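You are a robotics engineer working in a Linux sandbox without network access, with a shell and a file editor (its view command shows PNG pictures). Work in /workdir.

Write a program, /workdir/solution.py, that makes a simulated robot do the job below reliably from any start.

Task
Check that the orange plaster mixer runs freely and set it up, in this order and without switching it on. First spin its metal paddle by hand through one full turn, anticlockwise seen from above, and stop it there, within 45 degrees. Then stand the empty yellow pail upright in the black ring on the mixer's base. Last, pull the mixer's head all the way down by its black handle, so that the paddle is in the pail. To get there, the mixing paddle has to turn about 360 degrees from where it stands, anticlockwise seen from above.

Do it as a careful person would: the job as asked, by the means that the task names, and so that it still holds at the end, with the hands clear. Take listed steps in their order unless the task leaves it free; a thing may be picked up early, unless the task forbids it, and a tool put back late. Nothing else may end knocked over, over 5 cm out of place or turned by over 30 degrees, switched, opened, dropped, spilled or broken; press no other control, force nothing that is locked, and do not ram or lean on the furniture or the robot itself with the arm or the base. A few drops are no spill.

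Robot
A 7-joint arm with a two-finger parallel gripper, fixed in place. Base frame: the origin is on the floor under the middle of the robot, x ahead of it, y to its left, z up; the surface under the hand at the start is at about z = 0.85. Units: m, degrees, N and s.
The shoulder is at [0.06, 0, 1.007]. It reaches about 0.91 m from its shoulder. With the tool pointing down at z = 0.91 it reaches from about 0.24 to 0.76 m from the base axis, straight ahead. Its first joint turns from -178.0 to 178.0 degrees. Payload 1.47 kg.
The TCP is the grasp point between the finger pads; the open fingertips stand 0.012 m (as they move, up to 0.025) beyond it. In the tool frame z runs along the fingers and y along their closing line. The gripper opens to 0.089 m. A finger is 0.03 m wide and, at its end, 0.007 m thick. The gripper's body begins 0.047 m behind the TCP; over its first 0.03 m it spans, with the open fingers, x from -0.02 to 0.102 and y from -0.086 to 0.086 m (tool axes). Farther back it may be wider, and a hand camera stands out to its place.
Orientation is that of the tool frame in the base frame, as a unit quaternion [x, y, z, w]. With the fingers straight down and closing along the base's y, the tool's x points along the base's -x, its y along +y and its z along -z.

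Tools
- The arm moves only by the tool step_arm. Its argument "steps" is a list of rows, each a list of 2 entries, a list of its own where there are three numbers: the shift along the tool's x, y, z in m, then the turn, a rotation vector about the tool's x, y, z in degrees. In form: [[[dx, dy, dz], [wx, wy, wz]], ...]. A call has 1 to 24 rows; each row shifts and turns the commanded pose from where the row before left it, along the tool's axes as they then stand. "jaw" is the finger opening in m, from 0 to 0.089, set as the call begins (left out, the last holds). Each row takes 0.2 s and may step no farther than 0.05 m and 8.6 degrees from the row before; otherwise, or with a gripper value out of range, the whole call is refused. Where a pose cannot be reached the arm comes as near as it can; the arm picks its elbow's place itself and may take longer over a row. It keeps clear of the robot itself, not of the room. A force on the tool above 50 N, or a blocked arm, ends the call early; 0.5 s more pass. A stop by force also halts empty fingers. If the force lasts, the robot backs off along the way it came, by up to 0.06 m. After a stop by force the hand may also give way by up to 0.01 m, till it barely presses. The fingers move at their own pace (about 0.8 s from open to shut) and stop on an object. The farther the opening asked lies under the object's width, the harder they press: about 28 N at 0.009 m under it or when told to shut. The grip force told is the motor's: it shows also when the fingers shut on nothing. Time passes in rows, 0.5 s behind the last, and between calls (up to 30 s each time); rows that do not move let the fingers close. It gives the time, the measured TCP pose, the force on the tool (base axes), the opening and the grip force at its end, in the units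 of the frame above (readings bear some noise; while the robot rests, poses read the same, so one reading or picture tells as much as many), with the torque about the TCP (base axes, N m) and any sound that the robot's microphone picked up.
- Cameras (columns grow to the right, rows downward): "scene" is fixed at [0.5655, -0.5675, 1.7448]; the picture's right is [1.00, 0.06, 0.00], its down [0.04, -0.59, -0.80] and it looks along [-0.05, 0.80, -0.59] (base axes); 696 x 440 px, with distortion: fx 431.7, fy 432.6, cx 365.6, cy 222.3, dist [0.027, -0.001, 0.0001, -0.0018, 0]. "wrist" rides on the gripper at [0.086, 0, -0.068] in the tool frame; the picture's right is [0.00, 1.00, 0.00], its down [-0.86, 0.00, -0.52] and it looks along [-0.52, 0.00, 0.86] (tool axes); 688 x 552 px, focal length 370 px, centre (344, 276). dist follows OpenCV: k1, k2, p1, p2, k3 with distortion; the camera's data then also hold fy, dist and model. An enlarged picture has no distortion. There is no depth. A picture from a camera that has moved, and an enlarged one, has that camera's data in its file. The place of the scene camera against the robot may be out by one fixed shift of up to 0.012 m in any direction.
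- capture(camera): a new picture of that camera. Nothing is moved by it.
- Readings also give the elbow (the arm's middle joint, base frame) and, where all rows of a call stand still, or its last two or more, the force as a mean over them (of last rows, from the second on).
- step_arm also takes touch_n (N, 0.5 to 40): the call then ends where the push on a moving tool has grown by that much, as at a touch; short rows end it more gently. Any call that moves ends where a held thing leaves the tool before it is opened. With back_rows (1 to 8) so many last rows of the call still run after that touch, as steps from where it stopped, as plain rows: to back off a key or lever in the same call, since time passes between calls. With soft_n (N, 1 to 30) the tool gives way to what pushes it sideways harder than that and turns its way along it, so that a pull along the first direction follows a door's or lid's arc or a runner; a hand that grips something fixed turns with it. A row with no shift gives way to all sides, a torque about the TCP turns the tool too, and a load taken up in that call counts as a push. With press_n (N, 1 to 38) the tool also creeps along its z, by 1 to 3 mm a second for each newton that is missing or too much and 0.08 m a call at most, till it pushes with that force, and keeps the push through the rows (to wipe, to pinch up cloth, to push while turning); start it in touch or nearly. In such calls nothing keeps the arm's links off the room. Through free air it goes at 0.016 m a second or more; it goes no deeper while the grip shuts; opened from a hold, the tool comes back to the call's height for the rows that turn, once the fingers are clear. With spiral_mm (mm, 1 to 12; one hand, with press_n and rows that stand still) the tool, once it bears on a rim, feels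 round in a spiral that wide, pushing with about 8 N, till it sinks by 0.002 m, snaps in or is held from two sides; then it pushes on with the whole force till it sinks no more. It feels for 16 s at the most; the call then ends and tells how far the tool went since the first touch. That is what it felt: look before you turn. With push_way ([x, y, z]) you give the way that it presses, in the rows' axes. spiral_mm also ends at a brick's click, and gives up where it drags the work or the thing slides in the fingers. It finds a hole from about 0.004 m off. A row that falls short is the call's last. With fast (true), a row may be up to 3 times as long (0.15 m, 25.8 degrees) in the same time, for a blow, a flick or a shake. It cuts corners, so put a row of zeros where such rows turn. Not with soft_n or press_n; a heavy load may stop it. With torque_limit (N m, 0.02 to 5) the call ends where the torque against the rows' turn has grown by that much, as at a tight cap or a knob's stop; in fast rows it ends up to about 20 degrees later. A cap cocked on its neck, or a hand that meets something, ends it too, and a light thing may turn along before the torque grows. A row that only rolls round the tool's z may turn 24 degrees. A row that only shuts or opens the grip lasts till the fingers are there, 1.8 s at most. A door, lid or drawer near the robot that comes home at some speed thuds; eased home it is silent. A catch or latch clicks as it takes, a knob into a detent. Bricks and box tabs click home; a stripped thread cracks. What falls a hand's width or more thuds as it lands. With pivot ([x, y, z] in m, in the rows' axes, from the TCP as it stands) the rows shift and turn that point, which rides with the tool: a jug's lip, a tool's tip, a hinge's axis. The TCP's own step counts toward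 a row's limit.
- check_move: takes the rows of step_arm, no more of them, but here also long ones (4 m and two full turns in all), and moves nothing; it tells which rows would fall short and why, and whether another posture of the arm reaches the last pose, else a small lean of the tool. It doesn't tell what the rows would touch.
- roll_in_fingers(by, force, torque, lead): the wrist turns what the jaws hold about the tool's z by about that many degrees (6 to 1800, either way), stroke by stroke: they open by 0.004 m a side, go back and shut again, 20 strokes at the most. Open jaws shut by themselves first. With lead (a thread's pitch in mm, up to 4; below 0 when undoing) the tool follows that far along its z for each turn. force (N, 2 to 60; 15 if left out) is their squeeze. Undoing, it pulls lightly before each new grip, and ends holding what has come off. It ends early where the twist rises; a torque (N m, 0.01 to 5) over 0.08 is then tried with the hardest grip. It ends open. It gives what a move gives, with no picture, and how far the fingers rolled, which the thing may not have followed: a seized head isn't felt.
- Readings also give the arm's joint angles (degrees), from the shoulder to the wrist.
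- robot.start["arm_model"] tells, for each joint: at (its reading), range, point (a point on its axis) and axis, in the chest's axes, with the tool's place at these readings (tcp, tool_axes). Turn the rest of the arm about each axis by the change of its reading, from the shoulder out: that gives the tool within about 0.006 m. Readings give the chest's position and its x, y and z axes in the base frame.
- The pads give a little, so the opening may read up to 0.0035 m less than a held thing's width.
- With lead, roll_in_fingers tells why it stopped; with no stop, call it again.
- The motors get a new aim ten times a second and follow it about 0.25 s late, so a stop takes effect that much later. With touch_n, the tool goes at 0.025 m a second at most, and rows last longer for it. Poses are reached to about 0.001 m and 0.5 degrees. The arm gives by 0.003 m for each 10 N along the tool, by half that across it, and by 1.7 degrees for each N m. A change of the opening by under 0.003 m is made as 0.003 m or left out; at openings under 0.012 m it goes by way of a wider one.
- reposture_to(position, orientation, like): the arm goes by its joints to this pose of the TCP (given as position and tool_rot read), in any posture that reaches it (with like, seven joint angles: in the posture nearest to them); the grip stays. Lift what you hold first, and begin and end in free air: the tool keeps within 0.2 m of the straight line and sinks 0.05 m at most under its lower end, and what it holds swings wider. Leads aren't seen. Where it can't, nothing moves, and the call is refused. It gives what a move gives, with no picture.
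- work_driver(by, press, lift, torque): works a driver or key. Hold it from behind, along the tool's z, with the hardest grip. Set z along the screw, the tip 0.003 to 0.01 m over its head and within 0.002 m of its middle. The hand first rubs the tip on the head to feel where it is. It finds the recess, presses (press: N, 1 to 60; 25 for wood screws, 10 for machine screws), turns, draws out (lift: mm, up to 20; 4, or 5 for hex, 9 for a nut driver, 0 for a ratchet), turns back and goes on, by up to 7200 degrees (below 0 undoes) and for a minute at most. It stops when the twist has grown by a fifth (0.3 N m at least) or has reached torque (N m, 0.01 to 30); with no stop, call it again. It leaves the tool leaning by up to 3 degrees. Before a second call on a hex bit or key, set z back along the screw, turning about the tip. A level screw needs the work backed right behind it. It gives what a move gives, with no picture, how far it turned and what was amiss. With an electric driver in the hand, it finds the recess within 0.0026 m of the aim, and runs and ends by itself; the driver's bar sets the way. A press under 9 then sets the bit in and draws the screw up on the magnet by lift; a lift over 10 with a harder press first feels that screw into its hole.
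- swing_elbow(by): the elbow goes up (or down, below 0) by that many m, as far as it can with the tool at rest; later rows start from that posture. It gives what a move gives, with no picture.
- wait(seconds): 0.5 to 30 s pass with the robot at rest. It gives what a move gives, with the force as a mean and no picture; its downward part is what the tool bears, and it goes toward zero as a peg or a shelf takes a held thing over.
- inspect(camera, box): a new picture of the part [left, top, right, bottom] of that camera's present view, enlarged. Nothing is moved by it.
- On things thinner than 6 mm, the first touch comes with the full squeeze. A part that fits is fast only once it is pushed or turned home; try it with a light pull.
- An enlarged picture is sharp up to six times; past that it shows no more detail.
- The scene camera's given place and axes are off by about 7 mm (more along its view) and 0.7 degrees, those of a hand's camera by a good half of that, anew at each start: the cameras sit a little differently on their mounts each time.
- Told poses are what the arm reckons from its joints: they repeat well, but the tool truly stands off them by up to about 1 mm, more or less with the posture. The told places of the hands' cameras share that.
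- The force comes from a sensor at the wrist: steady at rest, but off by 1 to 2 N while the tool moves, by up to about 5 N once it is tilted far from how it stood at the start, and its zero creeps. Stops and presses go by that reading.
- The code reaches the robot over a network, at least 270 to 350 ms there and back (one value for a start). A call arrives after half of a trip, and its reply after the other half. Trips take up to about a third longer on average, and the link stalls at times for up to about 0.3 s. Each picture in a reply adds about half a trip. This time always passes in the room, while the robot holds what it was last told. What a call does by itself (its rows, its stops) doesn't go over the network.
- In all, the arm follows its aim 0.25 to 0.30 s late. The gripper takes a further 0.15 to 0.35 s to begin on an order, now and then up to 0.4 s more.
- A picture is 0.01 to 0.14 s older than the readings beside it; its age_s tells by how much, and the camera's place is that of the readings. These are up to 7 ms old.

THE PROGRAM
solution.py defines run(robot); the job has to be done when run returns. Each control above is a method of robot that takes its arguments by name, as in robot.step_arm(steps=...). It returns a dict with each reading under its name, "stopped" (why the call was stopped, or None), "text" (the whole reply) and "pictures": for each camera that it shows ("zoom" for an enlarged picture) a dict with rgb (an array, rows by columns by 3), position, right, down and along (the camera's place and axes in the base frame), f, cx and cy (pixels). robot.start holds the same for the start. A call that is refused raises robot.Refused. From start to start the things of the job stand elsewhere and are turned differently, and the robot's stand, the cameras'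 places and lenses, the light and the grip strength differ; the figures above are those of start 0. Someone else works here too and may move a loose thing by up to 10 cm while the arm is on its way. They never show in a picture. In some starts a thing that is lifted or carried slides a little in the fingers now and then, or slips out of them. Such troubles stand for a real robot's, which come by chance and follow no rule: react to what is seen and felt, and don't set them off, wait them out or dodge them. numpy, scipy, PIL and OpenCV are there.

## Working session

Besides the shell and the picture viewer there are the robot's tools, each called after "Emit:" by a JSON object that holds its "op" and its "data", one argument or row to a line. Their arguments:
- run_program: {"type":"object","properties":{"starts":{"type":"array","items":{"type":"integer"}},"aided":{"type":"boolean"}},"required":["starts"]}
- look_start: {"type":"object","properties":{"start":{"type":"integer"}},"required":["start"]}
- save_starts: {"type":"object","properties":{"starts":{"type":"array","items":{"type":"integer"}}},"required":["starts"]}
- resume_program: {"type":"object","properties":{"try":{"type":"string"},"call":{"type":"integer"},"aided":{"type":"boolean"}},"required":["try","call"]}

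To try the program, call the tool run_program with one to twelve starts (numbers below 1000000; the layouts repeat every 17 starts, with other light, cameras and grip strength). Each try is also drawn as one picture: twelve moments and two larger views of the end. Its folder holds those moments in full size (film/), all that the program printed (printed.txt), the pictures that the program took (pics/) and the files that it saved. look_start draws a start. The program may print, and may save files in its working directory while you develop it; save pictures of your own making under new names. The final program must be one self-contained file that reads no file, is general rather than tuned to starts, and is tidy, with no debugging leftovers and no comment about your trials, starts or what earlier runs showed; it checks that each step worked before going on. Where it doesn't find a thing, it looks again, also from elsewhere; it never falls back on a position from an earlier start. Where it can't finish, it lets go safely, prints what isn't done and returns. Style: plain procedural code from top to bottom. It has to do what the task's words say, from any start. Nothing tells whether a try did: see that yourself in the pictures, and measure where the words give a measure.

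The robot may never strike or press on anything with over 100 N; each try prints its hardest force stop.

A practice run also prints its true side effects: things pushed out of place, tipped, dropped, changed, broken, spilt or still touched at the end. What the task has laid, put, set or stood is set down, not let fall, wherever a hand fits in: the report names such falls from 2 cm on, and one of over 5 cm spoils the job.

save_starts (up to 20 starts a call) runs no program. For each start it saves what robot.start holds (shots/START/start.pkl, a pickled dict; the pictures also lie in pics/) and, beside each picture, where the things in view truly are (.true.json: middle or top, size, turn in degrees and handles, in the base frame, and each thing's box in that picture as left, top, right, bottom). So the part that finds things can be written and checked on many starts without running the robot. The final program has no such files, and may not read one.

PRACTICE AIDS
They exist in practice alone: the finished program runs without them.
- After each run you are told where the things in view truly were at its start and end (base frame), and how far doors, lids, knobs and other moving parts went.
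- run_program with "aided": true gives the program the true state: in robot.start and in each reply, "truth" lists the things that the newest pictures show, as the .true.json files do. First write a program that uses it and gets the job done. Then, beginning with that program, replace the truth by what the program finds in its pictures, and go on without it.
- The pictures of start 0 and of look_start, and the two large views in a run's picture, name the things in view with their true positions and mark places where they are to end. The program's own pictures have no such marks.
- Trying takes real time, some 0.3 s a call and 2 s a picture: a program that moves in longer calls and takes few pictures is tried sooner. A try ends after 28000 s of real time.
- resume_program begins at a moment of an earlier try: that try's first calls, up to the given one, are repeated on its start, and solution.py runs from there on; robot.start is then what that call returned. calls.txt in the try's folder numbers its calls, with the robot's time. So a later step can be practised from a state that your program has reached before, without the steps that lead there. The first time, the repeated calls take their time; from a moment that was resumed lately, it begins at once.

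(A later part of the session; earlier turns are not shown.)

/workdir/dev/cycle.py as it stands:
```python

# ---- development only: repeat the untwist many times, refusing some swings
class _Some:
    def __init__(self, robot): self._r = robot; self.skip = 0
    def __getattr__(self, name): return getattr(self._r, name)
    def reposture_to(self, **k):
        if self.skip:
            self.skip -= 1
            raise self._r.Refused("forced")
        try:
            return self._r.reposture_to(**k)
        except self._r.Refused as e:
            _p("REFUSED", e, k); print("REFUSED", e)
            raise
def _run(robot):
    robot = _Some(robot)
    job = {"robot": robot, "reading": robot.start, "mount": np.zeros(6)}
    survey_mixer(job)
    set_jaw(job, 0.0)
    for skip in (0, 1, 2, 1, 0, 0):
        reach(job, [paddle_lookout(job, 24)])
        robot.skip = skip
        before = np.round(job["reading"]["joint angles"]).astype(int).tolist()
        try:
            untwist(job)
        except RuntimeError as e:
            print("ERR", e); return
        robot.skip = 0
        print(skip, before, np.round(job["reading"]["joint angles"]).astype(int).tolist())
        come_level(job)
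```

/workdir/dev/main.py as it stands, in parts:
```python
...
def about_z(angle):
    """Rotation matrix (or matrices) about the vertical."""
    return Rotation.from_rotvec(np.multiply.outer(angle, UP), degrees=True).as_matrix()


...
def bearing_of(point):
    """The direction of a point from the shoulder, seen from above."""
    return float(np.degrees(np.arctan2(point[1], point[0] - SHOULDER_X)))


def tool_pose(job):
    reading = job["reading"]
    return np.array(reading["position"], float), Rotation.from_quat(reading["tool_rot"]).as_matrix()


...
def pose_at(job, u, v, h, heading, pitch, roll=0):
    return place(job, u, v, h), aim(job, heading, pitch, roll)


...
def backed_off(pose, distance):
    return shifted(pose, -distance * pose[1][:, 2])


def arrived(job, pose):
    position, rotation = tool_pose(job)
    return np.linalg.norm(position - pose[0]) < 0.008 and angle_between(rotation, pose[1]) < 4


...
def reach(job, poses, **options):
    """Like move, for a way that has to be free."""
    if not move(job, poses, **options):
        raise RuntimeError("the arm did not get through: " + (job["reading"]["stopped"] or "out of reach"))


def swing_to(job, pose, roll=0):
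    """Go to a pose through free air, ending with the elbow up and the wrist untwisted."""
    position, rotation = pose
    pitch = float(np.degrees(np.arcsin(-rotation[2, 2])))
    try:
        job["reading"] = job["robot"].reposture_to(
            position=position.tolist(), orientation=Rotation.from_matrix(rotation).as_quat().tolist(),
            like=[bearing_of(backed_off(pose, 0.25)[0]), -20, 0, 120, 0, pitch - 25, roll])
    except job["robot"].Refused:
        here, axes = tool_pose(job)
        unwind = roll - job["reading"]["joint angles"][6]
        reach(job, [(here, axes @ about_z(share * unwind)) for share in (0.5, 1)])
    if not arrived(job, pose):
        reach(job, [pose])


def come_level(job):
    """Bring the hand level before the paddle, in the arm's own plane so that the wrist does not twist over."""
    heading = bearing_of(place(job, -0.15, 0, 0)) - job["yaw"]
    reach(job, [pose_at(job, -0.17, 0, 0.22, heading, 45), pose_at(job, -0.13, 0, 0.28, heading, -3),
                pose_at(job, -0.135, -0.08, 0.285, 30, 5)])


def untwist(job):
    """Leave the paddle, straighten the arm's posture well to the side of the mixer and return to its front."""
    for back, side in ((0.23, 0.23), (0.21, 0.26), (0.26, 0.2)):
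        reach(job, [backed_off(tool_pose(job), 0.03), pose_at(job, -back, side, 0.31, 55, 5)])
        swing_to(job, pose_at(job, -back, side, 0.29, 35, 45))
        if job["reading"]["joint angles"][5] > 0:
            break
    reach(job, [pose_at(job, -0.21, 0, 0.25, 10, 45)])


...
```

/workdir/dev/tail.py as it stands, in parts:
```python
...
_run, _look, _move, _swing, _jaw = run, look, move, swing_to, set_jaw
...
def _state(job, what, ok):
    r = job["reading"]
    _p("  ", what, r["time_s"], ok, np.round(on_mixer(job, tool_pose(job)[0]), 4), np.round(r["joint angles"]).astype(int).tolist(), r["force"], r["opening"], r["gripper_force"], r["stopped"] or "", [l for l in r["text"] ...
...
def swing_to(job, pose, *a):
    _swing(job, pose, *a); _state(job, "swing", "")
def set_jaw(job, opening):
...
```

```bash
cd /workdir && python - <<'EOF'
s = open('dev/main.py').read()
old = s[s.index("def swing_to(job, pose, roll=0):"):s.index("def come_level(job):")]
new = '''def swing_to(job, pose, roll=0):
    """Go to a pose through free air. Tell whether the arm could also raise its elbow and untwist its wrist."""
    position, rotation = pose
    pitch = float(np.degrees(np.arcsin(-rotation[2, 2])))
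    try:
        job["reading"] = job["robot"].reposture_to(
            position=position.tolist(), orientation=Rotation.from_matrix(rotation).as_quat().tolist(),
            like=[bearing_of(backed_off(pose, 0.25)[0]), -20, 0, 120, 0, pitch - 25, roll])
    except job["robot"].Refused:
        here, axes = tool_pose(job)
        unwind = roll - job["reading"]["joint angles"][6]
        reach(job, [(here, axes @ about_z(share * unwind)) for share in (0.5, 1)] + [pose])
        return False
    if not arrived(job, pose):
        reach(job, [pose])
    return True


'''
s = s.replace(old, new)
s = s.replace('''        swing_to(job, pose_at(job, -back, side, 0.29, 35, 45))
        if job["reading"]["joint angles"][5] > 0:
            break
''', '''        if swing_to(job, pose_at(job, -back, side, 0.29, 35, 45)):
            break
''')
open('dev/main.py','w').write(s)
t = open('dev/tail.py').read()
t = t.replace('''    _swing(job, pose, *a); _state(job, "swing", "")''', '''    ok = _swing(job, pose, *a); _state(job, "swing", ok); return ok''')
open('dev/tail.py','w').write(t)
EOF
sed -n '/^def swing_to/,/^def set_jaw/p' dev/main.py
cat dev/main.py dev/tail.py dev/cycle.py > solution.py
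```

```text
def swing_to(job, pose, roll=0):
    """Go to a pose through free air. Tell whether the arm could also raise its elbow and untwist its wrist."""
    position, rotation = pose
    pitch = float(np.degrees(np.arcsin(-rotation[2, 2])))
    try:
        job["reading"] = job["robot"].reposture_to(
            position=position.tolist(), orientation=Rotation.from_matrix(rotation).as_quat().tolist(),
            like=[bearing_of(backed_off(pose, 0.25)[0]), -20, 0, 120, 0, pitch - 25, roll])
    except job["robot"].Refused:
        here, axes = tool_pose(job)
        unwind = roll - job["reading"]["joint angles"][6]
        reach(job, [(here, axes @ about_z(share * unwind)) for share in (0.5, 1)] + [pose])
        return False
    if not arrived(job, pose):
        reach(job, [pose])
    return True


def come_level(job):
    """Bring the hand level before the paddle, in the arm's own plane so that the wrist does not twist over."""
    heading = bearing_of(place(job, -0.15, 0, 0)) - job["yaw"]
    reach(job, [pose_at(job, -0.17, 0, 0.22, heading, 45), pose_at(job, -0.13, 0, 0.28, heading, -3),
                pose_at(job, -0.135, -0.08, 0.285, 30, 5)])


def untwist(job):
    """Leave the paddle, straighten the arm's posture well to the side of the mixer and return to its front."""
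    for back, side in ((0.23, 0.23), (0.21, 0.26), (0.26, 0.2)):
        reach(job, [backed_off(tool_pose(job), 0.03), pose_at(job, -back, side, 0.31, 55, 5)])
        if swing_to(job, pose_at(job, -back, side, 0.29, 35, 45)):
            break
    reach(job, [pose_at(job, -0.21, 0, 0.25, 10, 45)])


def set_jaw(job, opening):
```

Emit:
{"op": "run_program", "data": {
  "starts": [219,27,25,20],
  "aided": true
}}

```text
start 219: the program ran to its end; ended at 122 s after 49 calls; force stops 0; side effects: none; picture: runs/025_start219/film.png
truly, at the start (base frame, m): mixing paddle middle [0.474, 0.544, 1.192], turned to 0.0 degrees (shut 0.0, open 360.0); mixing pail middle [0.127, 0.647, 0.925], turned 73.0 degrees; mixer base top [0.474, 0.544, 0.87], turned -45.0 degrees; mixer head middle [0.488, 0.558, 1.38], slid to 0.24 (shut 0.0, open 0.24)
truly, at the end (base frame, m): mixing paddle middle [0.474, 0.544, 1.192], turned to 0.0 degrees (shut 0.0, open 360.0); mixing pail middle [0.127, 0.647, 0.925], turned 73.0 degrees; mixer base top [0.474, 0.544, 0.87], turned -45.0 degrees; mixer head middle [0.488, 0.558, 1.38], slid to 0.24 (shut 0.0, open 0.24)
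truly, parts that move: mixing paddle turns from 0 (shut) to 360 (open) degrees: 0 at the start, 0 to 0 on the way, 0 at the end; mixer head slides from 0 (shut) to 240 (open) mm: 240 at the start, 240 to 240 on the way, 240 at the end; mixer switch turns from 0 (shut) to 50 (open) degrees: -0 at the start, -0 to -0 on the way, -0 at the end
0 [66, 3, -38, 131, -55, -55, 38] [61, -30, -5, 140, -6, 25, 5]
1 [30, 3, -2, 131, -55, -54, 36] [62, -30, -5, 140, -8, 25, 6]
2 [30, 3, -3, 131, -56, -54, 37] [61, -30, -4, 140, -5, 25, 4]
1 [29, 2, -1, 131, -57, -53, 38] [63, -30, -6, 140, -8, 25, 6]
0 [25, 3, 3, 131, -56, -53, 36] [61, -30, -4, 140, -6, 25, 5]
0 [30, 2, -2, 131, -55, -53, 37] [61, -30, -5, 140, -5, 24, 4]

start 27: the program ran to its end; ended at 130 s after 51 calls; force stops 0; side effects: none; picture: runs/025_start27/film.png
truly, at the start (base frame, m): mixing paddle middle [0.67, 0.0, 1.192], turned to 0.0 degrees (shut 0.0, open 360.0); mixing pail middle [0.526, 0.267, 0.925], turned -24.0 degrees; mixer base top [0.67, 0.0, 0.87], turned -90.0 degrees; mixer head middle [0.69, 0.0, 1.38], slid to 0.24 (shut 0.0, open 0.24); mixer switch middle [0.555, -0.105, 0.881], turned to -0.0 degrees (shut 0.0, open 50.0)
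truly, at the end (base frame, m): mixing paddle middle [0.67, 0.0, 1.192], turned to 0.0 degrees (shut 0.0, open 360.0); mixing pail middle [0.526, 0.267, 0.925], turned -24.0 degrees; mixer base top [0.67, 0.0, 0.87], turned -90.0 degrees; mixer head middle [0.69, 0.0, 1.38], slid to 0.24 (shut 0.0, open 0.24); mixer switch middle [0.555, -0.105, 0.881], turned to -0.0 degrees (shut 0.0, open 50.0)
truly, parts that move: mixing paddle turns from 0 (shut) to 360 (open) degrees: 0 at the start, 0 to 0 on the way, 0 at the end; mixer head slides from 0 (shut) to 240 (open) mm: 240 at the start, 240 to 240 on the way, 240 at the end; mixer switch turns from 0 (shut) to 50 (open) degrees: -0 at the start, -0 to -0 on the way, -0 at the end
REFUSED it found no way there; nothing moved
0 [-29, 0, -7, 134, -73, -65, 44] [6, -47, -8, 150, 4, 33, -15]
1 [-5, 0, -31, 134, -72, -66, 44] [8, -48, -10, 150, 3, 33, -14]
2 [-8, 0, -27, 133, -73, -65, 44] [10, -48, -12, 150, 0, 33, -12]
1 [-13, -1, -23, 134, -73, -65, 44] [8, -47, -10, 150, 3, 33, -14]
0 [-8, 0, -28, 134, -72, -65, 44] [2, -47, -5, 149, 10, 34, -20]
0 [4, 0, -40, 134, -73, -65, 44] [7, -47, -8, 150, 4, 33, -15]

start 25: the program ran to its end; ended at 122 s after 49 calls; force stops 0; side effects: none; picture: runs/025_start25/film.png
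truly, at the start (base frame, m): mixing paddle middle [0.62, 0.1, 1.192], turned to 0.0 degrees (shut 0.0, open 360.0); mixing pail middle [0.55, 0.401, 0.925], turned 176.0 degrees; mixer base top [0.62, 0.1, 0.87], turned -90.0 degrees; mixer head middle [0.64, 0.1, 1.38], slid to 0.24 (shut 0.0, open 0.24); mixer switch middle [0.505, -0.005, 0.881], turned to -0.0 degrees (shut 0.0, open 50.0)
truly, at the end (base frame, m): mixing paddle middle [0.62, 0.1, 1.192], turned to 0.0 degrees (shut 0.0, open 360.0); mixing pail middle [0.55, 0.401, 0.925], turned 176.0 degrees; mixer base top [0.62, 0.1, 0.87], turned -90.0 degrees; mixer head middle [0.64, 0.1, 1.38], slid to 0.24 (shut 0.0, open 0.24); mixer switch middle [0.505, -0.005, 0.881], turned to -0.0 degrees (shut 0.0, open 50.0)
truly, parts that move: mixing paddle turns from 0 (shut) to 360 (open) degrees: 0 at the start, 0 to 0 on the way, 0 at the end; mixer head slides from 0 (shut) to 240 (open) mm: 240 at the start, 240 to 240 on the way, 240 at the end; mixer switch turns from 0 (shut) to 50 (open) degrees: -0 at the start, -0 to -0 on the way, -0 at the end; kitchen scale tare button slides from 0 (shut) to 2 (open) mm: -0 at the start, -0 to -0 on the way, -0 at the end
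0 [1, -22, -20, 156, -57, -49, 32] [19, -55, 0, 153, -11, 38, 16]
1 [-1, -22, -19, 156, -57, -50, 32] [20, -56, 0, 154, -12, 38, 18]
2 [-3, -22, -17, 156, -58, -50, 33] [23, -55, -3, 154, -16, 39, 20]
1 [-10, -21, -11, 155, -58, -52, 34] [19, -55, 0, 154, -12, 38, 16]
0 [-2, -22, -18, 156, -58, -49, 33] [19, -56, 0, 154, -11, 37, 17]
0 [-1, -22, -18, 156, -58, -49, 32] [19, -55, 0, 154, -11, 37, 16]

start 20: the program ran to its end; ended at 121 s after 49 calls; force stops 0; side effects: none; picture: runs/025_start20/film.png
truly, at the start (base frame, m): mixing paddle middle [0.403, 0.474, 1.192], turned to 0.0 degrees (shut 0.0, open 360.0); mixing pail middle [0.084, 0.466, 0.925], turned -17.0 degrees; mixer base top [0.403, 0.474, 0.87], turned -45.0 degrees; mixer head middle [0.417, 0.488, 1.38], slid to 0.24 (shut 0.0, open 0.24)
truly, at the end (base frame, m): mixing paddle middle [0.403, 0.474, 1.192], turned to 0.0 degrees (shut 0.0, open 360.0); mixing pail middle [0.084, 0.466, 0.925], turned -17.0 degrees; mixer base top [0.403, 0.474, 0.87], turned -45.0 degrees; mixer head middle [0.417, 0.488, 1.38], slid to 0.24 (shut 0.0, open 0.24); mixer switch middle [0.396, 0.318, 0.881], turned to -0.0 degrees (shut 0.0, open 50.0)
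truly, parts that move: mixing paddle turns from 0 (shut) to 360 (open) degrees: 0 at the start, 0 to 0 on the way, 0 at the end; mixer head slides from 0 (shut) to 240 (open) mm: 240 at the start, 240 to 240 on the way, 240 at the end; mixer switch turns from 0 (shut) to 50 (open) degrees: -0 at the start, -0 to -0 on the way, -0 at the end
0 [44, -17, -20, 151, -59, -52, 33] [65, -52, -4, 153, -13, 35, 14]
1 [36, -16, -13, 151, -60, -54, 35] [63, -52, -2, 153, -11, 35, 14]
2 [38, -17, -14, 151, -59, -53, 35] [65, -52, -4, 152, -14, 36, 15]
1 [36, -16, -13, 151, -60, -54, 36] [64, -52, -3, 153, -12, 36, 14]
0 [39, -17, -15, 151, -60, -53, 35] [65, -52, -3, 152, -13, 35, 15]
0 [37, -17, -13, 151, -60, -53, 36] [64, -52, -3, 153, -12, 36, 14]
```

```bash
cd /workdir && cp dev/main.py solution.py && python -m py_compile solution.py && md5sum solution.py dev/main.py && grep -n -i "truth\|pickle\|open(\|development\|debug" solution.py; awk 'length>120' solution.py | wc -l; python -m pyflakes solution.py 2>&1 | head; tail -15 solution.py
```

```text
9b9fb247d5d802155f629af451acfec3  solution.py
9b9fb247d5d802155f629af451acfec3  dev/main.py
0
python3.13: No module named pyflakes
    raise RuntimeError("the head does not go all the way down")


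def run(robot):
    job = {"robot": robot, "reading": robot.start, "mount": np.zeros(6)}
    to_do = ["spinning the paddle", "standing the pail in the ring", "pulling the head down"]
    try:
        survey_mixer(job)
        for step in (spin_paddle, place_pail, lower_head):
            step(job)
            to_do.pop(0)
    except (RuntimeError, robot.Refused) as reason:
        let_go(job)
        move(job, [backed_off(tool_pose(job), 0.08)], touch_n=8)
        print(f"Not done: {', '.join(to_do)} ({reason}).")
```

Emit:
{"op": "run_program", "data": {
  "starts": [306,307,308,309,310,311,312,313,314]
}}

```text
start 306: the program ran to its end; ended at 140 s after 78 calls; force stops 0; side effects: none; picture: runs/026_start306/film.png
truly, at the start (base frame, m): mixing paddle middle [0.72, 0.05, 1.192], turned to 0.0 degrees (shut 0.0, open 360.0); mixing pail middle [0.526, 0.333, 0.925], turned -44.0 degrees; mixer base top [0.72, 0.05, 0.87], turned -90.0 degrees; mixer head middle [0.74, 0.05, 1.38], slid to 0.24 (shut 0.0, open 0.24); mixer switch middle [0.605, -0.055, 0.881], turned to -0.0 degrees (shut 0.0, open 50.0)
truly, at the end (base frame, m): mixing paddle middle [0.72, 0.05, 0.952], turned to 360.1 degrees (shut 0.0, open 360.0); mixing pail middle [0.72, 0.05, 0.945], turned -42.0 degrees; mixer head middle [0.74, 0.05, 1.14], slid to 0.0 (shut 0.0, open 0.24); mixer switch middle [0.605, -0.055, 0.881], turned to -0.0 degrees (shut 0.0, open 50.0)
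truly, parts that move: mixing paddle turns from 0 (shut) to 360 (open) degrees: 0 at the start, 0 to 360.1 on the way, 360.1 at the end; mixer head slides from 0 (shut) to 240 (open) mm: 240 at the start, 0 to 240 on the way, 0 at the end; mixer switch turns from 0 (shut) to 50 (open) degrees: -0 at the start, -0 to -0 on the way, -0 at the end; kitchen scale tare button slides from 0 (shut) to 2 (open) mm: -0 at the start, -0 to -0 on the way, -0 at the end
The paddle has turned 361 degrees.
The pail stands in the ring.
The head is all the way down.

start 307: the program ran to its end; ended at 151 s after 80 calls; force stops 0; side effects: none; picture: runs/026_start307/film.png
truly, at the start (base frame, m): mixing paddle middle [0.67, 0.05, 1.192], turned to 0.0 degrees (shut 0.0, open 360.0); mixing pail middle [0.599, 0.326, 0.925], turned -98.0 degrees; mixer base top [0.67, 0.05, 0.87], turned -90.0 degrees; mixer head middle [0.69, 0.05, 1.38], slid to 0.24 (shut 0.0, open 0.24); mixer switch middle [0.555, -0.055, 0.881], turned to -0.0 degrees (shut 0.0, open 50.0)
truly, at the end (base frame, m): mixing paddle middle [0.67, 0.05, 0.952], turned to 362.7 degrees (shut 0.0, open 360.0); mixing pail middle [0.67, 0.05, 0.945], turned -97.0 degrees; mixer head middle [0.69, 0.05, 1.14], slid to 0.0 (shut 0.0, open 0.24); mixer switch middle [0.555, -0.055, 0.881], turned to -0.0 degrees (shut 0.0, open 50.0)
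truly, parts that move: mixing paddle turns from 0 (shut) to 360 (open) degrees: 0 at the start, 0 to 362.7 on the way, 362.7 at the end; mixer head slides from 0 (shut) to 240 (open) mm: 240 at the start, -0 to 240 on the way, 0 at the end; mixer switch turns from 0 (shut) to 50 (open) degrees: -0 at the start, -0 to -0 on the way, -0 at the end; kitchen scale tare button slides from 0 (shut) to 2 (open) mm: -0 at the start, -0 to -0 on the way, -0 at the end
The paddle has turned 362 degrees.
The pail stands in the ring.
The head is all the way down.

start 308: the program ran to its end; ended at 146 s after 78 calls; force stops 0; side effects: none; picture: runs/026_start308/film.png
truly, at the start (base frame, m): mixing paddle middle [0.438, 0.438, 1.192], turned to 0.0 degrees (shut 0.0, open 360.0); mixing pail middle [0.116, 0.445, 0.925], turned 106.0 degrees; mixer base top [0.438, 0.438, 0.87], turned -45.0 degrees; mixer head middle [0.452, 0.452, 1.38], slid to 0.24 (shut 0.0, open 0.24); mixer switch middle [0.431, 0.283, 0.881], turned to -0.0 degrees (shut 0.0, open 50.0)
truly, at the end (base frame, m): mixing paddle middle [0.438, 0.438, 0.952], turned to 362.3 degrees (shut 0.0, open 360.0); mixing pail middle [0.438, 0.438, 0.945], turned 110.0 degrees; mixer head middle [0.452, 0.452, 1.14], slid to 0.0 (shut 0.0, open 0.24); mixer switch middle [0.431, 0.283, 0.881], turned to -0.0 degrees (shut 0.0, open 50.0)
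truly, parts that move: mixing paddle turns from 0 (shut) to 360 (open) degrees: 0 at the start, 0 to 362.3 on the way, 362.3 at the end; mixer head slides from 0 (shut) to 240 (open) mm: 240 at the start, 0 to 240 on the way, 0 at the end; mixer switch turns from 0 (shut) to 50 (open) degrees: -0 at the start, -0 to -0 on the way, -0 at the end; kitchen scale tare button slides from 0 (shut) to 2 (open) mm: -0 at the start, -0 to -0 on the way, -0 at the end
The paddle has turned 363 degrees.
The pail stands in the ring.
The head is all the way down.

start 309: the program ran to its end; ended at 150 s after 81 calls; force stops 0; side effects: none; picture: runs/026_start309/film.png
truly, at the start (base frame, m): mixing paddle middle [0.403, 0.474, 1.192], turned to 0.0 degrees (shut 0.0, open 360.0); mixing pail middle [0.084, 0.466, 0.925], turned -17.0 degrees; mixer base top [0.403, 0.474, 0.87], turned -45.0 degrees; mixer head middle [0.417, 0.488, 1.38], slid to 0.24 (shut 0.0, open 0.24)
truly, at the end (base frame, m): mixing paddle middle [0.403, 0.474, 0.952], turned to 361.0 degrees (shut 0.0, open 360.0); mixing pail middle [0.404, 0.475, 0.945], turned -16.0 degrees; mixer head middle [0.417, 0.488, 1.14], slid to 0.0 (shut 0.0, open 0.24); mixer switch middle [0.396, 0.318, 0.881], turned to -0.0 degrees (shut 0.0, open 50.0)
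truly, parts that move: mixing paddle turns from 0 (shut) to 360 (open) degrees: 0 at the start, 0 to 361 on the way, 361 at the end; mixer head slides from 0 (shut) to 240 (open) mm: 240 at the start, 0 to 240 on the way, 0 at the end; mixer switch turns from 0 (shut) to 50 (open) degrees: -0 at the start, -0 to -0 on the way, -0 at the end; kitchen scale tare button slides from 0 (shut) to 2 (open) mm: -0 at the start, -0 to -0 on the way, -0 at the end
The paddle has turned 361 degrees.
The pail stands in the ring.
The head is all the way down.

start 310: the program ran to its end; ended at 151 s after 78 calls; force stops 0; side effects: none; picture: runs/026_start310/film.png
truly, at the start (base frame, m): mixing paddle middle [0.403, 0.474, 1.192], turned to 0.0 degrees (shut 0.0, open 360.0); mixing pail middle [0.098, 0.538, 0.925], turned -103.0 degrees; mixer base top [0.403, 0.474, 0.87], turned -45.0 degrees; mixer head middle [0.417, 0.488, 1.38], slid to 0.24 (shut 0.0, open 0.24)
truly, at the end (base frame, m): mixing paddle middle [0.403, 0.474, 0.952], turned to 360.9 degrees (shut 0.0, open 360.0); mixing pail middle [0.403, 0.473, 0.945], turned -99.0 degrees; mixer head middle [0.417, 0.488, 1.14], slid to 0.0 (shut 0.0, open 0.24); mixer switch middle [0.396, 0.318, 0.881], turned to -0.0 degrees (shut 0.0, open 50.0)
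truly, parts that move: mixing paddle turns from 0 (shut) to 360 (open) degrees: 0 at the start, 0 to 360.9 on the way, 360.9 at the end; mixer head slides from 0 (shut) to 240 (open) mm: 240 at the start, -0 to 240 on the way, 0 at the end; mixer switch turns from 0 (shut) to 50 (open) degrees: -0 at the start, -0 to -0 on the way, -0 at the end; kitchen scale tare button slides from 0 (shut) to 2 (open) mm: -0 at the start, -0 to -0 on the way, -0 at the end
The paddle has turned 361 degrees.
The pail stands in the ring.
The head is all the way down.

start 311: the program ran to its end; ended at 145 s after 78 calls; force stops 0; side effects: none; picture: runs/026_start311/film.png
truly, at the start (base frame, m): mixing paddle middle [0.72, 0.05, 1.192], turned to 0.0 degrees (shut 0.0, open 360.0); mixing pail middle [0.651, 0.322, 0.925], turned -71.0 degrees; mixer base top [0.72, 0.05, 0.87], turned -90.0 degrees; mixer head middle [0.74, 0.05, 1.38], slid to 0.24 (shut 0.0, open 0.24); mixer switch middle [0.605, -0.055, 0.881], turned to -0.0 degrees (shut 0.0, open 50.0)
truly, at the end (base frame, m): mixing paddle middle [0.72, 0.05, 0.952], turned to 359.1 degrees (shut 0.0, open 360.0); mixing pail middle [0.72, 0.049, 0.945], turned -67.0 degrees; mixer head middle [0.74, 0.05, 1.14], slid to 0.0 (shut 0.0, open 0.24); mixer switch middle [0.605, -0.055, 0.881], turned to -0.0 degrees (shut 0.0, open 50.0)
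truly, parts that move: mixing paddle turns from 0 (shut) to 360 (open) degrees: 0 at the start, 0 to 359.1 on the way, 359.1 at the end; mixer head slides from 0 (shut) to 240 (open) mm: 240 at the start, 0 to 240 on the way, 0 at the end; mixer switch turns from 0 (shut) to 50 (open) degrees: -0 at the start, -0 to -0 on the way, -0 at the end; kitchen scale tare button slides from 0 (shut) to 2 (open) mm: -0 at the start, -0 to -0 on the way, -0 at the end
The paddle has turned 360 degrees.
The pail stands in the ring.
The head is all the way down.

start 312: the program ran to its end; ended at 143 s after 78 calls; force stops 0; side effects: none; picture: runs/026_start312/film.png
truly, at the start (base frame, m): mixing paddle middle [0.67, 0.1, 1.192], turned to 0.0 degrees (shut 0.0, open 360.0); mixing pail middle [0.587, 0.4, 0.925], turned -84.0 degrees; mixer base top [0.67, 0.1, 0.87], turned -90.0 degrees; mixer head middle [0.69, 0.1, 1.38], slid to 0.24 (shut 0.0, open 0.24); mixer switch middle [0.555, -0.005, 0.881], turned to -0.0 degrees (shut 0.0, open 50.0)
truly, at the end (base frame, m): mixing paddle middle [0.67, 0.1, 0.952], turned to 361.3 degrees (shut 0.0, open 360.0); mixing pail middle [0.67, 0.099, 0.945], turned -80.0 degrees; mixer head middle [0.69, 0.1, 1.14], slid to 0.0 (shut 0.0, open 0.24); mixer switch middle [0.555, -0.005, 0.881], turned to -0.0 degrees (shut 0.0, open 50.0); measuring jug middle [0.8, 0.318, 0.922], turned 110.0 degrees
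truly, parts that move: mixing paddle turns from 0 (shut) to 360 (open) degrees: 0 at the start, 0 to 361.3 on the way, 361.3 at the end; mixer head slides from 0 (shut) to 240 (open) mm: 240 at the start, 0 to 240 on the way, 0 at the end; mixer switch turns from 0 (shut) to 50 (open) degrees: -0 at the start, -0 to -0 on the way, -0 at the end; kitchen scale tare button slides from 0 (shut) to 2 (open) mm: -0 at the start, -0 to -0 on the way, -0 at the end
The paddle has turned 361 degrees.
The pail stands in the ring.
The head is all the way down.

start 313: the program ran to its end; ended at 144 s after 80 calls; force stops 0; side effects: none; picture: runs/026_start313/film.png
truly, at the start (base frame, m): mixing paddle middle [0.62, 0.05, 1.192], turned to 0.0 degrees (shut 0.0, open 360.0); mixing pail middle [0.454, 0.304, 0.925], turned -88.0 degrees; mixer base top [0.62, 0.05, 0.87], turned -90.0 degrees; mixer head middle [0.64, 0.05, 1.38], slid to 0.24 (shut 0.0, open 0.24); mixer switch middle [0.505, -0.055, 0.881], turned to -0.0 degrees (shut 0.0, open 50.0)
truly, at the end (base frame, m): mixing paddle middle [0.62, 0.05, 0.952], turned to 358.4 degrees (shut 0.0, open 360.0); mixing pail middle [0.621, 0.05, 0.945], turned -86.0 degrees; mixer head middle [0.64, 0.05, 1.14], slid to 0.0 (shut 0.0, open 0.24); mixer switch middle [0.505, -0.055, 0.881], turned to -0.0 degrees (shut 0.0, open 50.0)
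truly, parts that move: mixing paddle turns from 0 (shut) to 360 (open) degrees: 0 at the start, 0 to 358.4 on the way, 358.4 at the end; mixer head slides from 0 (shut) to 240 (open) mm: 240 at the start, 0 to 240 on the way, 0 at the end; mixer switch turns from 0 (shut) to 50 (open) degrees: -0 at the start, -0 to -0 on the way, -0 at the end; kitchen scale tare button slides from 0 (shut) to 2 (open) mm: -0 at the start, -0 to -0 on the way, -0 at the end
The paddle has turned 359 degrees.
The pail stands in the ring.
The head is all the way down.

start 314: the program ran to its end; ended at 151 s after 80 calls; force stops 0; side effects: none; picture: runs/026_start314/film.png
truly, at the start (base frame, m): mixing paddle middle [0.62, 0.1, 1.192], turned to 0.0 degrees (shut 0.0, open 360.0); mixing pail middle [0.55, 0.401, 0.925], turned 176.0 degrees; mixer base top [0.62, 0.1, 0.87], turned -90.0 degrees; mixer head middle [0.64, 0.1, 1.38], slid to 0.24 (shut 0.0, open 0.24); mixer switch middle [0.505, -0.005, 0.881], turned to -0.0 degrees (shut 0.0, open 50.0)
truly, at the end (base frame, m): mixing paddle middle [0.62, 0.1, 0.952], turned to 360.7 degrees (shut 0.0, open 360.0); mixing pail middle [0.621, 0.1, 0.945], turned -179.0 degrees; mixer head middle [0.64, 0.1, 1.14], slid to 0.0 (shut 0.0, open 0.24); mixer switch middle [0.505, -0.005, 0.881], turned to -0.0 degrees (shut 0.0, open 50.0)
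truly, parts that move: mixing paddle turns from 0 (shut) to 360 (open) degrees: 0 at the start, 0 to 360.7 on the way, 360.7 at the end; mixer head slides from 0 (shut) to 240 (open) mm: 240 at the start, 0 to 240 on the way, 0 at the end; mixer switch turns from 0 (shut) to 50 (open) degrees: -0 at the start, -0 to -0 on the way, -0 at the end; kitchen scale tare button slides from 0 (shut) to 2 (open) mm: -0 at the start, -0 to -0 on the way, -0 at the end
The paddle has turned 360 degrees.
The pail stands in the ring.
The head is all the way down.
```

Emit:
{"op": "run_program", "data": {
  "starts": [315,316,317,318,319,320,321,322]
}}

```text
start 315: the program ran to its end; ended at 151 s after 78 calls; force stops 0; side effects: none; picture: runs/027_start315/film.png
truly, at the start (base frame, m): mixing paddle middle [0.72, 0.1, 1.192], turned to 0.0 degrees (shut 0.0, open 360.0); mixing pail middle [0.577, 0.415, 0.925], turned 105.0 degrees; mixer base top [0.72, 0.1, 0.87], turned -90.0 degrees; mixer head middle [0.74, 0.1, 1.38], slid to 0.24 (shut 0.0, open 0.24); mixer switch middle [0.605, -0.005, 0.881], turned to -0.0 degrees (shut 0.0, open 50.0)
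truly, at the end (base frame, m): mixing paddle middle [0.72, 0.1, 0.952], turned to 357.8 degrees (shut 0.0, open 360.0); mixing pail middle [0.72, 0.099, 0.945], turned 111.0 degrees; mixer head middle [0.74, 0.1, 1.14], slid to 0.0 (shut 0.0, open 0.24); mixer switch middle [0.605, -0.005, 0.881], turned to -0.0 degrees (shut 0.0, open 50.0); measuring jug middle [0.85, 0.314, 0.922], turned 110.0 degrees
truly, parts that move: mixing paddle turns from 0 (shut) to 360 (open) degrees: 0 at the start, 0 to 357.8 on the way, 357.8 at the end; mixer head slides from 0 (shut) to 240 (open) mm: 240 at the start, 0 to 240 on the way, 0 at the end; mixer switch turns from 0 (shut) to 50 (open) degrees: -0 at the start, -0 to -0 on the way, -0 at the end; kitchen scale tare button slides from 0 (shut) to 2 (open) mm: -0 at the start, -0 to -0 on the way, -0 at the end
The paddle has turned 357 degrees.
The pail stands in the ring.
The head is all the way down.

start 316: the program ran to its end; ended at 154 s after 80 calls; force stops 0; side effects: none; picture: runs/027_start316/film.png
truly, at the start (base frame, m): mixing paddle middle [0.67, 0.0, 1.192], turned to 0.0 degrees (shut 0.0, open 360.0); mixing pail middle [0.526, 0.267, 0.925], turned -24.0 degrees; mixer base top [0.67, 0.0, 0.87], turned -90.0 degrees; mixer head middle [0.69, 0.0, 1.38], slid to 0.24 (shut 0.0, open 0.24); mixer switch middle [0.555, -0.105, 0.881], turned to -0.0 degrees (shut 0.0, open 50.0)
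truly, at the end (base frame, m): mixing paddle middle [0.67, 0.0, 0.952], turned to 360.8 degrees (shut 0.0, open 360.0); mixing pail middle [0.671, 0.0, 0.945], turned -22.0 degrees; mixer head middle [0.69, 0.0, 1.14], slid to 0.0 (shut 0.0, open 0.24); mixer switch middle [0.555, -0.105, 0.881], turned to -0.0 degrees (shut 0.0, open 50.0)
truly, parts that move: mixing paddle turns from 0 (shut) to 360 (open) degrees: 0 at the start, 0 to 360.8 on the way, 360.8 at the end; mixer head slides from 0 (shut) to 240 (open) mm: 240 at the start, 0 to 240 on the way, 0 at the end; mixer switch turns from 0 (shut) to 50 (open) degrees: -0 at the start, -0 to -0 on the way, -0 at the end; kitchen scale tare button slides from 0 (shut) to 2 (open) mm: -0 at the start, -0 to -0 on the way, -0 at the end
The paddle has turned 362 degrees.
The pail stands in the ring.
The head is all the way down.

start 317: the program ran to its end; ended at 144 s after 80 calls; force stops 0; side effects: none; picture: runs/027_start317/film.png
truly, at the start (base frame, m): mixing paddle middle [0.62, 0.0, 1.192], turned to 0.0 degrees (shut 0.0, open 360.0); mixing pail middle [0.502, 0.25, 0.925], turned -122.0 degrees; mixer base top [0.62, 0.0, 0.87], turned -90.0 degrees; mixer head middle [0.64, 0.0, 1.38], slid to 0.24 (shut 0.0, open 0.24); mixer switch middle [0.505, -0.105, 0.881], turned to -0.0 degrees (shut 0.0, open 50.0)
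truly, at the end (base frame, m): mixing paddle middle [0.62, 0.0, 0.952], turned to 363.0 degrees (shut 0.0, open 360.0); mixing pail middle [0.619, 0.0, 0.945], turned -118.0 degrees; mixer head middle [0.64, 0.0, 1.14], slid to 0.0 (shut 0.0, open 0.24); mixer switch middle [0.505, -0.105, 0.881], turned to -0.0 degrees (shut 0.0, open 50.0)
truly, parts that move: mixing paddle turns from 0 (shut) to 360 (open) degrees: 0 at the start, 0 to 363 on the way, 363 at the end; mixer head slides from 0 (shut) to 240 (open) mm: 240 at the start, 0 to 240 on the way, 0 at the end; mixer switch turns from 0 (shut) to 50 (open) degrees: -0 at the start, -0 to -0 on the way, -0 at the end; kitchen scale tare button slides from 0 (shut) to 2 (open) mm: -0 at the start, -0 to -0 on the way, -0 at the end
The paddle has turned 363 degrees.
The pail stands in the ring.
The head is all the way down.

start 318: the program ran to its end; ended at 149 s after 78 calls; force stops 0; side effects: none; picture: runs/027_start318/film.png
truly, at the start (base frame, m): mixing paddle middle [0.67, 0.1, 1.192], turned to 0.0 degrees (shut 0.0, open 360.0); mixing pail middle [0.587, 0.423, 0.925], turned 71.0 degrees; mixer base top [0.67, 0.1, 0.87], turned -90.0 degrees; mixer head middle [0.69, 0.1, 1.38], slid to 0.24 (shut 0.0, open 0.24); mixer switch middle [0.555, -0.005, 0.881], turned to -0.0 degrees (shut 0.0, open 50.0)
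truly, at the end (base frame, m): mixing paddle middle [0.67, 0.1, 0.952], turned to 358.8 degrees (shut 0.0, open 360.0); mixing pail middle [0.67, 0.1, 0.945], turned 74.0 degrees; mixer head middle [0.69, 0.1, 1.14], slid to 0.0 (shut 0.0, open 0.24); mixer switch middle [0.555, -0.005, 0.881], turned to -0.0 degrees (shut 0.0, open 50.0)
truly, parts that move: mixing paddle turns from 0 (shut) to 360 (open) degrees: 0 at the start, 0 to 358.8 on the way, 358.8 at the end; mixer head slides from 0 (shut) to 240 (open) mm: 240 at the start, 0 to 240 on the way, 0 at the end; mixer switch turns from 0 (shut) to 50 (open) degrees: -0 at the start, -0 to -0 on the way, -0 at the end; kitchen scale tare button slides from 0 (shut) to 2 (open) mm: -0 at the start, -0 to -0 on the way, -0 at the end
The paddle has turned 359 degrees.
The pail stands in the ring.
The head is all the way down.

start 319: the program ran to its end; ended at 142 s after 78 calls; force stops 0; side effects: none; picture: runs/027_start319/film.png
truly, at the start (base frame, m): mixing paddle middle [0.67, 0.05, 1.192], turned to 0.0 degrees (shut 0.0, open 360.0); mixing pail middle [0.433, 0.261, 0.925], turned -137.0 degrees; mixer base top [0.67, 0.05, 0.87], turned -90.0 degrees; mixer head middle [0.69, 0.05, 1.38], slid to 0.24 (shut 0.0, open 0.24); mixer switch middle [0.555, -0.055, 0.881], turned to -0.0 degrees (shut 0.0, open 50.0)
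truly, at the end (base frame, m): mixing paddle middle [0.67, 0.05, 0.952], turned to 358.8 degrees (shut 0.0, open 360.0); mixing pail middle [0.67, 0.049, 0.945], turned -136.0 degrees; mixer head middle [0.69, 0.05, 1.14], slid to 0.0 (shut 0.0, open 0.24); mixer switch middle [0.555, -0.055, 0.881], turned to -0.0 degrees (shut 0.0, open 50.0)
truly, parts that move: mixing paddle turns from 0 (shut) to 360 (open) degrees: 0 at the start, 0 to 358.8 on the way, 358.8 at the end; mixer head slides from 0 (shut) to 240 (open) mm: 240 at the start, 0 to 240 on the way, 0 at the end; mixer switch turns from 0 (shut) to 50 (open) degrees: -0 at the start, -0 to -0 on the way, -0 at the end; kitchen scale tare button slides from 0 (shut) to 2 (open) mm: -0 at the start, -0 to -0 on the way, -0 at the end
The paddle has turned 358 degrees.
The pail stands in the ring.
The head is all the way down.

start 320: the program ran to its end; ended at 159 s after 80 calls; force stops 0; side effects: none; picture: runs/027_start320/film.png
truly, at the start (base frame, m): mixing paddle middle [0.62, 0.05, 1.192], turned to 0.0 degrees (shut 0.0, open 360.0); mixing pail middle [0.453, 0.336, 0.925], turned 80.0 degrees; mixer base top [0.62, 0.05, 0.87], turned -90.0 degrees; mixer head middle [0.64, 0.05, 1.38], slid to 0.24 (shut 0.0, open 0.24); mixer switch middle [0.505, -0.055, 0.881], turned to -0.0 degrees (shut 0.0, open 50.0)
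truly, at the end (base frame, m): mixing paddle middle [0.62, 0.05, 0.952], turned to 360.2 degrees (shut 0.0, open 360.0); mixing pail middle [0.62, 0.05, 0.945], turned 81.0 degrees; mixer head middle [0.64, 0.05, 1.14], slid to 0.0 (shut 0.0, open 0.24); mixer switch middle [0.505, -0.055, 0.881], turned to -0.0 degrees (shut 0.0, open 50.0)
truly, parts that move: mixing paddle turns from 0 (shut) to 360 (open) degrees: 0 at the start, 0 to 360.2 on the way, 360.2 at the end; mixer head slides from 0 (shut) to 240 (open) mm: 240 at the start, 0 to 240 on the way, 0 at the end; mixer switch turns from 0 (shut) to 50 (open) degrees: -0 at the start, -0 to -0 on the way, -0 at the end; kitchen scale tare button slides from 0 (shut) to 2 (open) mm: -0 at the start, -0 to -0 on the way, -0 at the end
The paddle has turned 360 degrees.
The pail stands in the ring.
The head is all the way down.

start 321: the program ran to its end; ended at 148 s after 78 calls; force stops 0; side effects: none; picture: runs/027_start321/film.png
truly, at the start (base frame, m): mixing paddle middle [0.474, 0.544, 1.192], turned to 0.0 degrees (shut 0.0, open 360.0); mixing pail middle [0.127, 0.647, 0.925], turned 73.0 degrees; mixer base top [0.474, 0.544, 0.87], turned -45.0 degrees; mixer head middle [0.488, 0.558, 1.38], slid to 0.24 (shut 0.0, open 0.24)
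truly, at the end (base frame, m): mixing paddle middle [0.474, 0.544, 0.952], turned to 359.7 degrees (shut 0.0, open 360.0); mixing pail middle [0.474, 0.545, 0.945], turned 76.0 degrees; mixer head middle [0.488, 0.558, 1.14], slid to 0.0 (shut 0.0, open 0.24); mixer switch middle [0.467, 0.389, 0.881], turned to -0.0 degrees (shut 0.0, open 50.0); measuring jug middle [0.41, 0.792, 0.922], turned 155.0 degrees
truly, parts that move: mixing paddle turns from 0 (shut) to 360 (open) degrees: 0 at the start, 0 to 359.7 on the way, 359.7 at the end; mixer head slides from 0 (shut) to 240 (open) mm: 240 at the start, 0 to 240 on the way, 0 at the end; mixer switch turns from 0 (shut) to 50 (open) degrees: -0 at the start, -0 to -0 on the way, -0 at the end; kitchen scale tare button slides from 0 (shut) to 2 (open) mm: -0 at the start, -0 to -0 on the way, -0 at the end
The paddle has turned 360 degrees.
The pail stands in the ring.
The head is all the way down.

start 322: the program ran to its end; ended at 147 s after 78 calls; force stops 0; side effects: none; picture: runs/027_start322/film.png
truly, at the start (base frame, m): mixing paddle middle [0.67, 0.05, 1.192], turned to 0.0 degrees (shut 0.0, open 360.0); mixing pail middle [0.453, 0.322, 0.925], turned -62.0 degrees; mixer base top [0.67, 0.05, 0.87], turned -90.0 degrees; mixer head middle [0.69, 0.05, 1.38], slid to 0.24 (shut 0.0, open 0.24); mixer switch middle [0.555, -0.055, 0.881], turned to -0.0 degrees (shut 0.0, open 50.0)
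truly, at the end (base frame, m): mixing paddle middle [0.67, 0.05, 0.952], turned to 358.9 degrees (shut 0.0, open 360.0); mixing pail middle [0.669, 0.05, 0.945], turned -61.0 degrees; mixer base top [0.67, 0.05, 0.87], turned -90.0 degrees; mixer head middle [0.69, 0.05, 1.14], slid to 0.0 (shut 0.0, open 0.24); mixer switch middle [0.555, -0.055, 0.881], turned to -0.0 degrees (shut 0.0, open 50.0)
truly, parts that move: mixing paddle turns from 0 (shut) to 360 (open) degrees: 0 at the start, 0 to 358.9 on the way, 358.9 at the end; mixer head slides from 0 (shut) to 240 (open) mm: 240 at the start, 0 to 240 on the way, 0 at the end; mixer switch turns from 0 (shut) to 50 (open) degrees: -0 at the start, -0 to -0 on the way, -0 at the end; kitchen scale tare button slides from 0 (shut) to 2 (open) mm: -0 at the start, -0 to -0 on the way, -0 at the end
The paddle has turned 358 degrees.
The pail stands in the ring.
The head is all the way down.
```

```bash
cd /workdir && for d in runs/026_* runs/027_*; do printf "%s " $d; awk '{c=substr($4,1,1); printf "%s", (c=="s"?".":(c=="c"?"C":(c=="r"?"R":"?")))} END {print ""}' $d/calls.txt; done; md5sum solution.py runs/027_start322/solution.py; cat runs/026_start309/calls.txt | sed -n 1,81p | tr '\n' ';'; ls runs/026_start309/pics | head -60
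```

```text
runs/026_start306 .RC.C.C.C...C....C....C....C....C....C.R.C.C.C...C.C.C.C.C.C....C.R.C........C
runs/026_start307 .RC.C.C.C...C....C....C....C....C....C.R.C.C.C.C...C.C.C.C.C.C....C.R.C........C
runs/026_start308 .RC.C.C.C...C....C....C....C....C....C.R.C.C.C...C.C.C.C.C.C....C.R.C........C
runs/026_start309 .RC.C.C.C...C....C....C....C....C....C...R.C.C.C...C.C.C.C.C.C....C.R.C........C
runs/026_start310 .RC.C.C.C...C....C....C....C....C....C.R.C.C.C...C.C.C.C.C.C....C.R.C........C
runs/026_start311 .RC.C.C.C...C....C....C....C....C....C.R.C.C.C...C.C.C.C.C.C....C.R.C........C
runs/026_start312 .RC.C.C.C...C....C....C....C....C....C.R.C.C.C...C.C.C.C.C.C....C.R.C........C
runs/026_start313 .RC.C.C.C...C....C....C....C....C....C.R.C.C.C.C...C.C.C.C.C.C....C.R.C........C
runs/026_start314 .RC.C.C.C...C....C....C....C....C....C.R.C.C.C.C...C.C.C.C.C.C....C.R.C........C
runs/027_start315 .RC.C.C.C...C....C....C....C....C....C.R.C.C.C...C.C.C.C.C.C....C.R.C........C
runs/027_start316 ...C.C.C.C...C....C....C....C....C....C.R.C.C.C...C.C.C.C.C.C....C.R.C........C
runs/027_start317 .RC.C.C.C...C....C....C....C....C....C.R.C.C.C...C...C.C.C.C.C....C.R.C........C
runs/027_start318 .RC.C.C.C...C....C....C....C....C....C.R.C.C.C...C.C.C.C.C.C....C.R.C........C
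runs/027_start319 .RC.C.C.C...C....C....C....C....C....C.R.C.C.C...C.C.C.C.C.C....C.R.C........C
runs/027_start320 .RC.C.C.C...C....C....C....C....C....C.R.C.C.C.C...C.C.C.C.C.C....C.R.C........C
runs/027_start321 .RC.C.C.C...C....C....C....C....C....C.R.C.C.C...C.C.C.C.C.C....C.R.C........C
runs/027_start322 .RC.C.C.C...C....C....C....C....C....C.R.C.C.C...C.C.C.C.C.C....C.R.C........C
9b9fb247d5d802155f629af451acfec3  solution.py
9b9fb247d5d802155f629af451acfec3  runs/027_start322/solution.py
1 1.3 s step_arm;2 5.8 s reposture_to;3 6.1 s capture;4 8.3 s step_arm;5 8.6 s capture;6 11.7 s step_arm;7 12.0 s capture;8 16.1 s step_arm;9 16.4 s capture;10 19.0 s step_arm;11 20.3 s step_arm;12 21.4 s step_arm;13 21.7 s capture;14 23.0 s step_arm;15 28.7 s step_arm;16 29.9 s step_arm;17 31.3 s step_arm;18 31.6 s capture;19 33.2 s step_arm;20 40.1 s step_arm;21 41.4 s step_arm;22 42.4 s step_arm;23 42.8 s capture;24 44.2 s step_arm;25 50.0 s step_arm;26 51.3 s step_arm;27 52.7 s step_arm;28 53.0 s capture;29 54.7 s step_arm;30 61.4 s step_arm;31 62.6 s step_arm;32 63.7 s step_arm;33 64.0 s capture;34 65.7 s step_arm;35 69.6 s step_arm;36 70.9 s step_arm;37 72.0 s step_arm;38 72.3 s capture;39 75.5 s step_arm;40 81.2 s step_arm;41 83.4 s step_arm;42 85.9 s reposture_to;43 88.3 s step_arm;44 88.6 s capture;45 90.9 s step_arm;46 91.2 s capture;47 93.4 s step_arm;48 93.7 s capture;49 97.3 s step_arm;50 99.3 s step_arm;51 100.6 s step_arm;52 100.9 s capture;53 102.9 s step_arm;54 103.3 s capture;55 105.0 s step_arm;56 105.4 s capture;57 110.0 s step_arm;58 110.3 s capture;59 111.9 s step_arm;60 112.2 s capture;61 114.9 s step_arm;62 115.2 s capture;63 117.3 s step_arm;64 118.6 s step_arm;65 119.8 s step_arm;66 121.7 s step_arm;67 122.1 s capture;68 124.5 s step_arm;69 127.3 s reposture_to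;70 128.8 s step_arm;71 129.0 s capture;72 133.7 s step_arm;73 135.6 s step_arm;74 136.8 s step_arm;75 141.5 s step_arm;76 144.6 s step_arm;77 146.3 s step_arm;78 147.6 s step_arm;79 149.1 s step_arm;80 149.5 s capture;000_scene.json
000_scene.png
000_wrist.json
000_wrist.png
004_wrist.json
004_wrist.png
006_wrist.json
006_wrist.png
009_wrist.json
009_wrist.png
011_wrist.json
011_wrist.png
016_wrist.json
016_wrist.png
022_wrist.json
022_wrist.png
028_wrist.json
028_wrist.png
034_wrist.json
034_wrist.png
040_wrist.json
040_wrist.png
046_wrist.json
046_wrist.png
056_scene.json
056_scene.png
058_wrist.json
058_wrist.png
060_wrist.json
060_wrist.png
066_wrist.json
066_wrist.png
068_wrist.json
068_wrist.png
071_wrist.json
071_wrist.png
073_wrist.json
073_wrist.png
076_wrist.json
076_wrist.png
078_wrist.json
078_wrist.png
084_wrist.json
084_wrist.png
089_wrist.json
089_wrist.png
100_wrist.json
100_wrist.png
```

View /workdir/runs/026_start309/film.png

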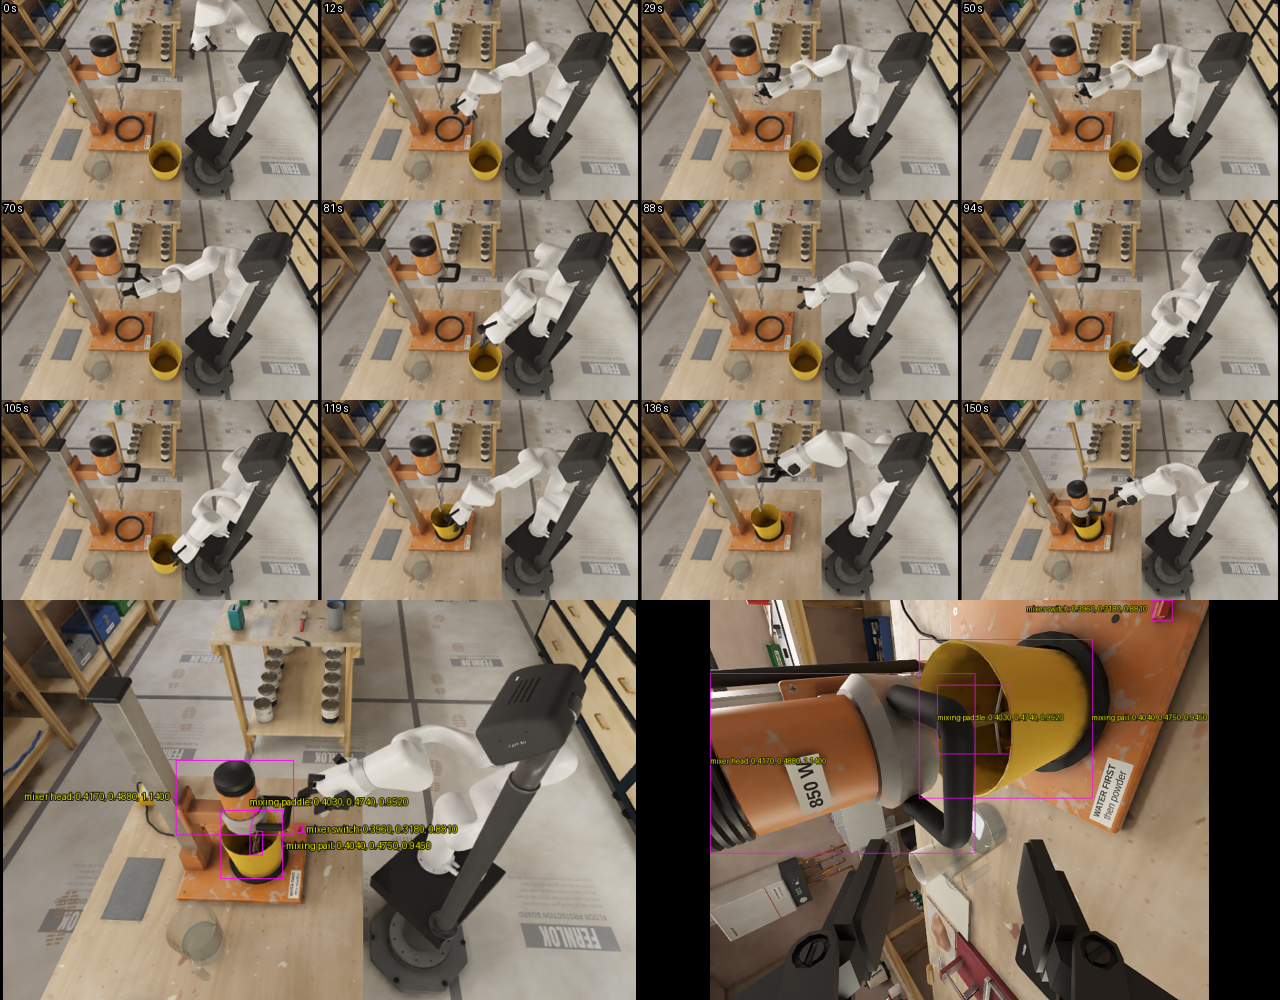

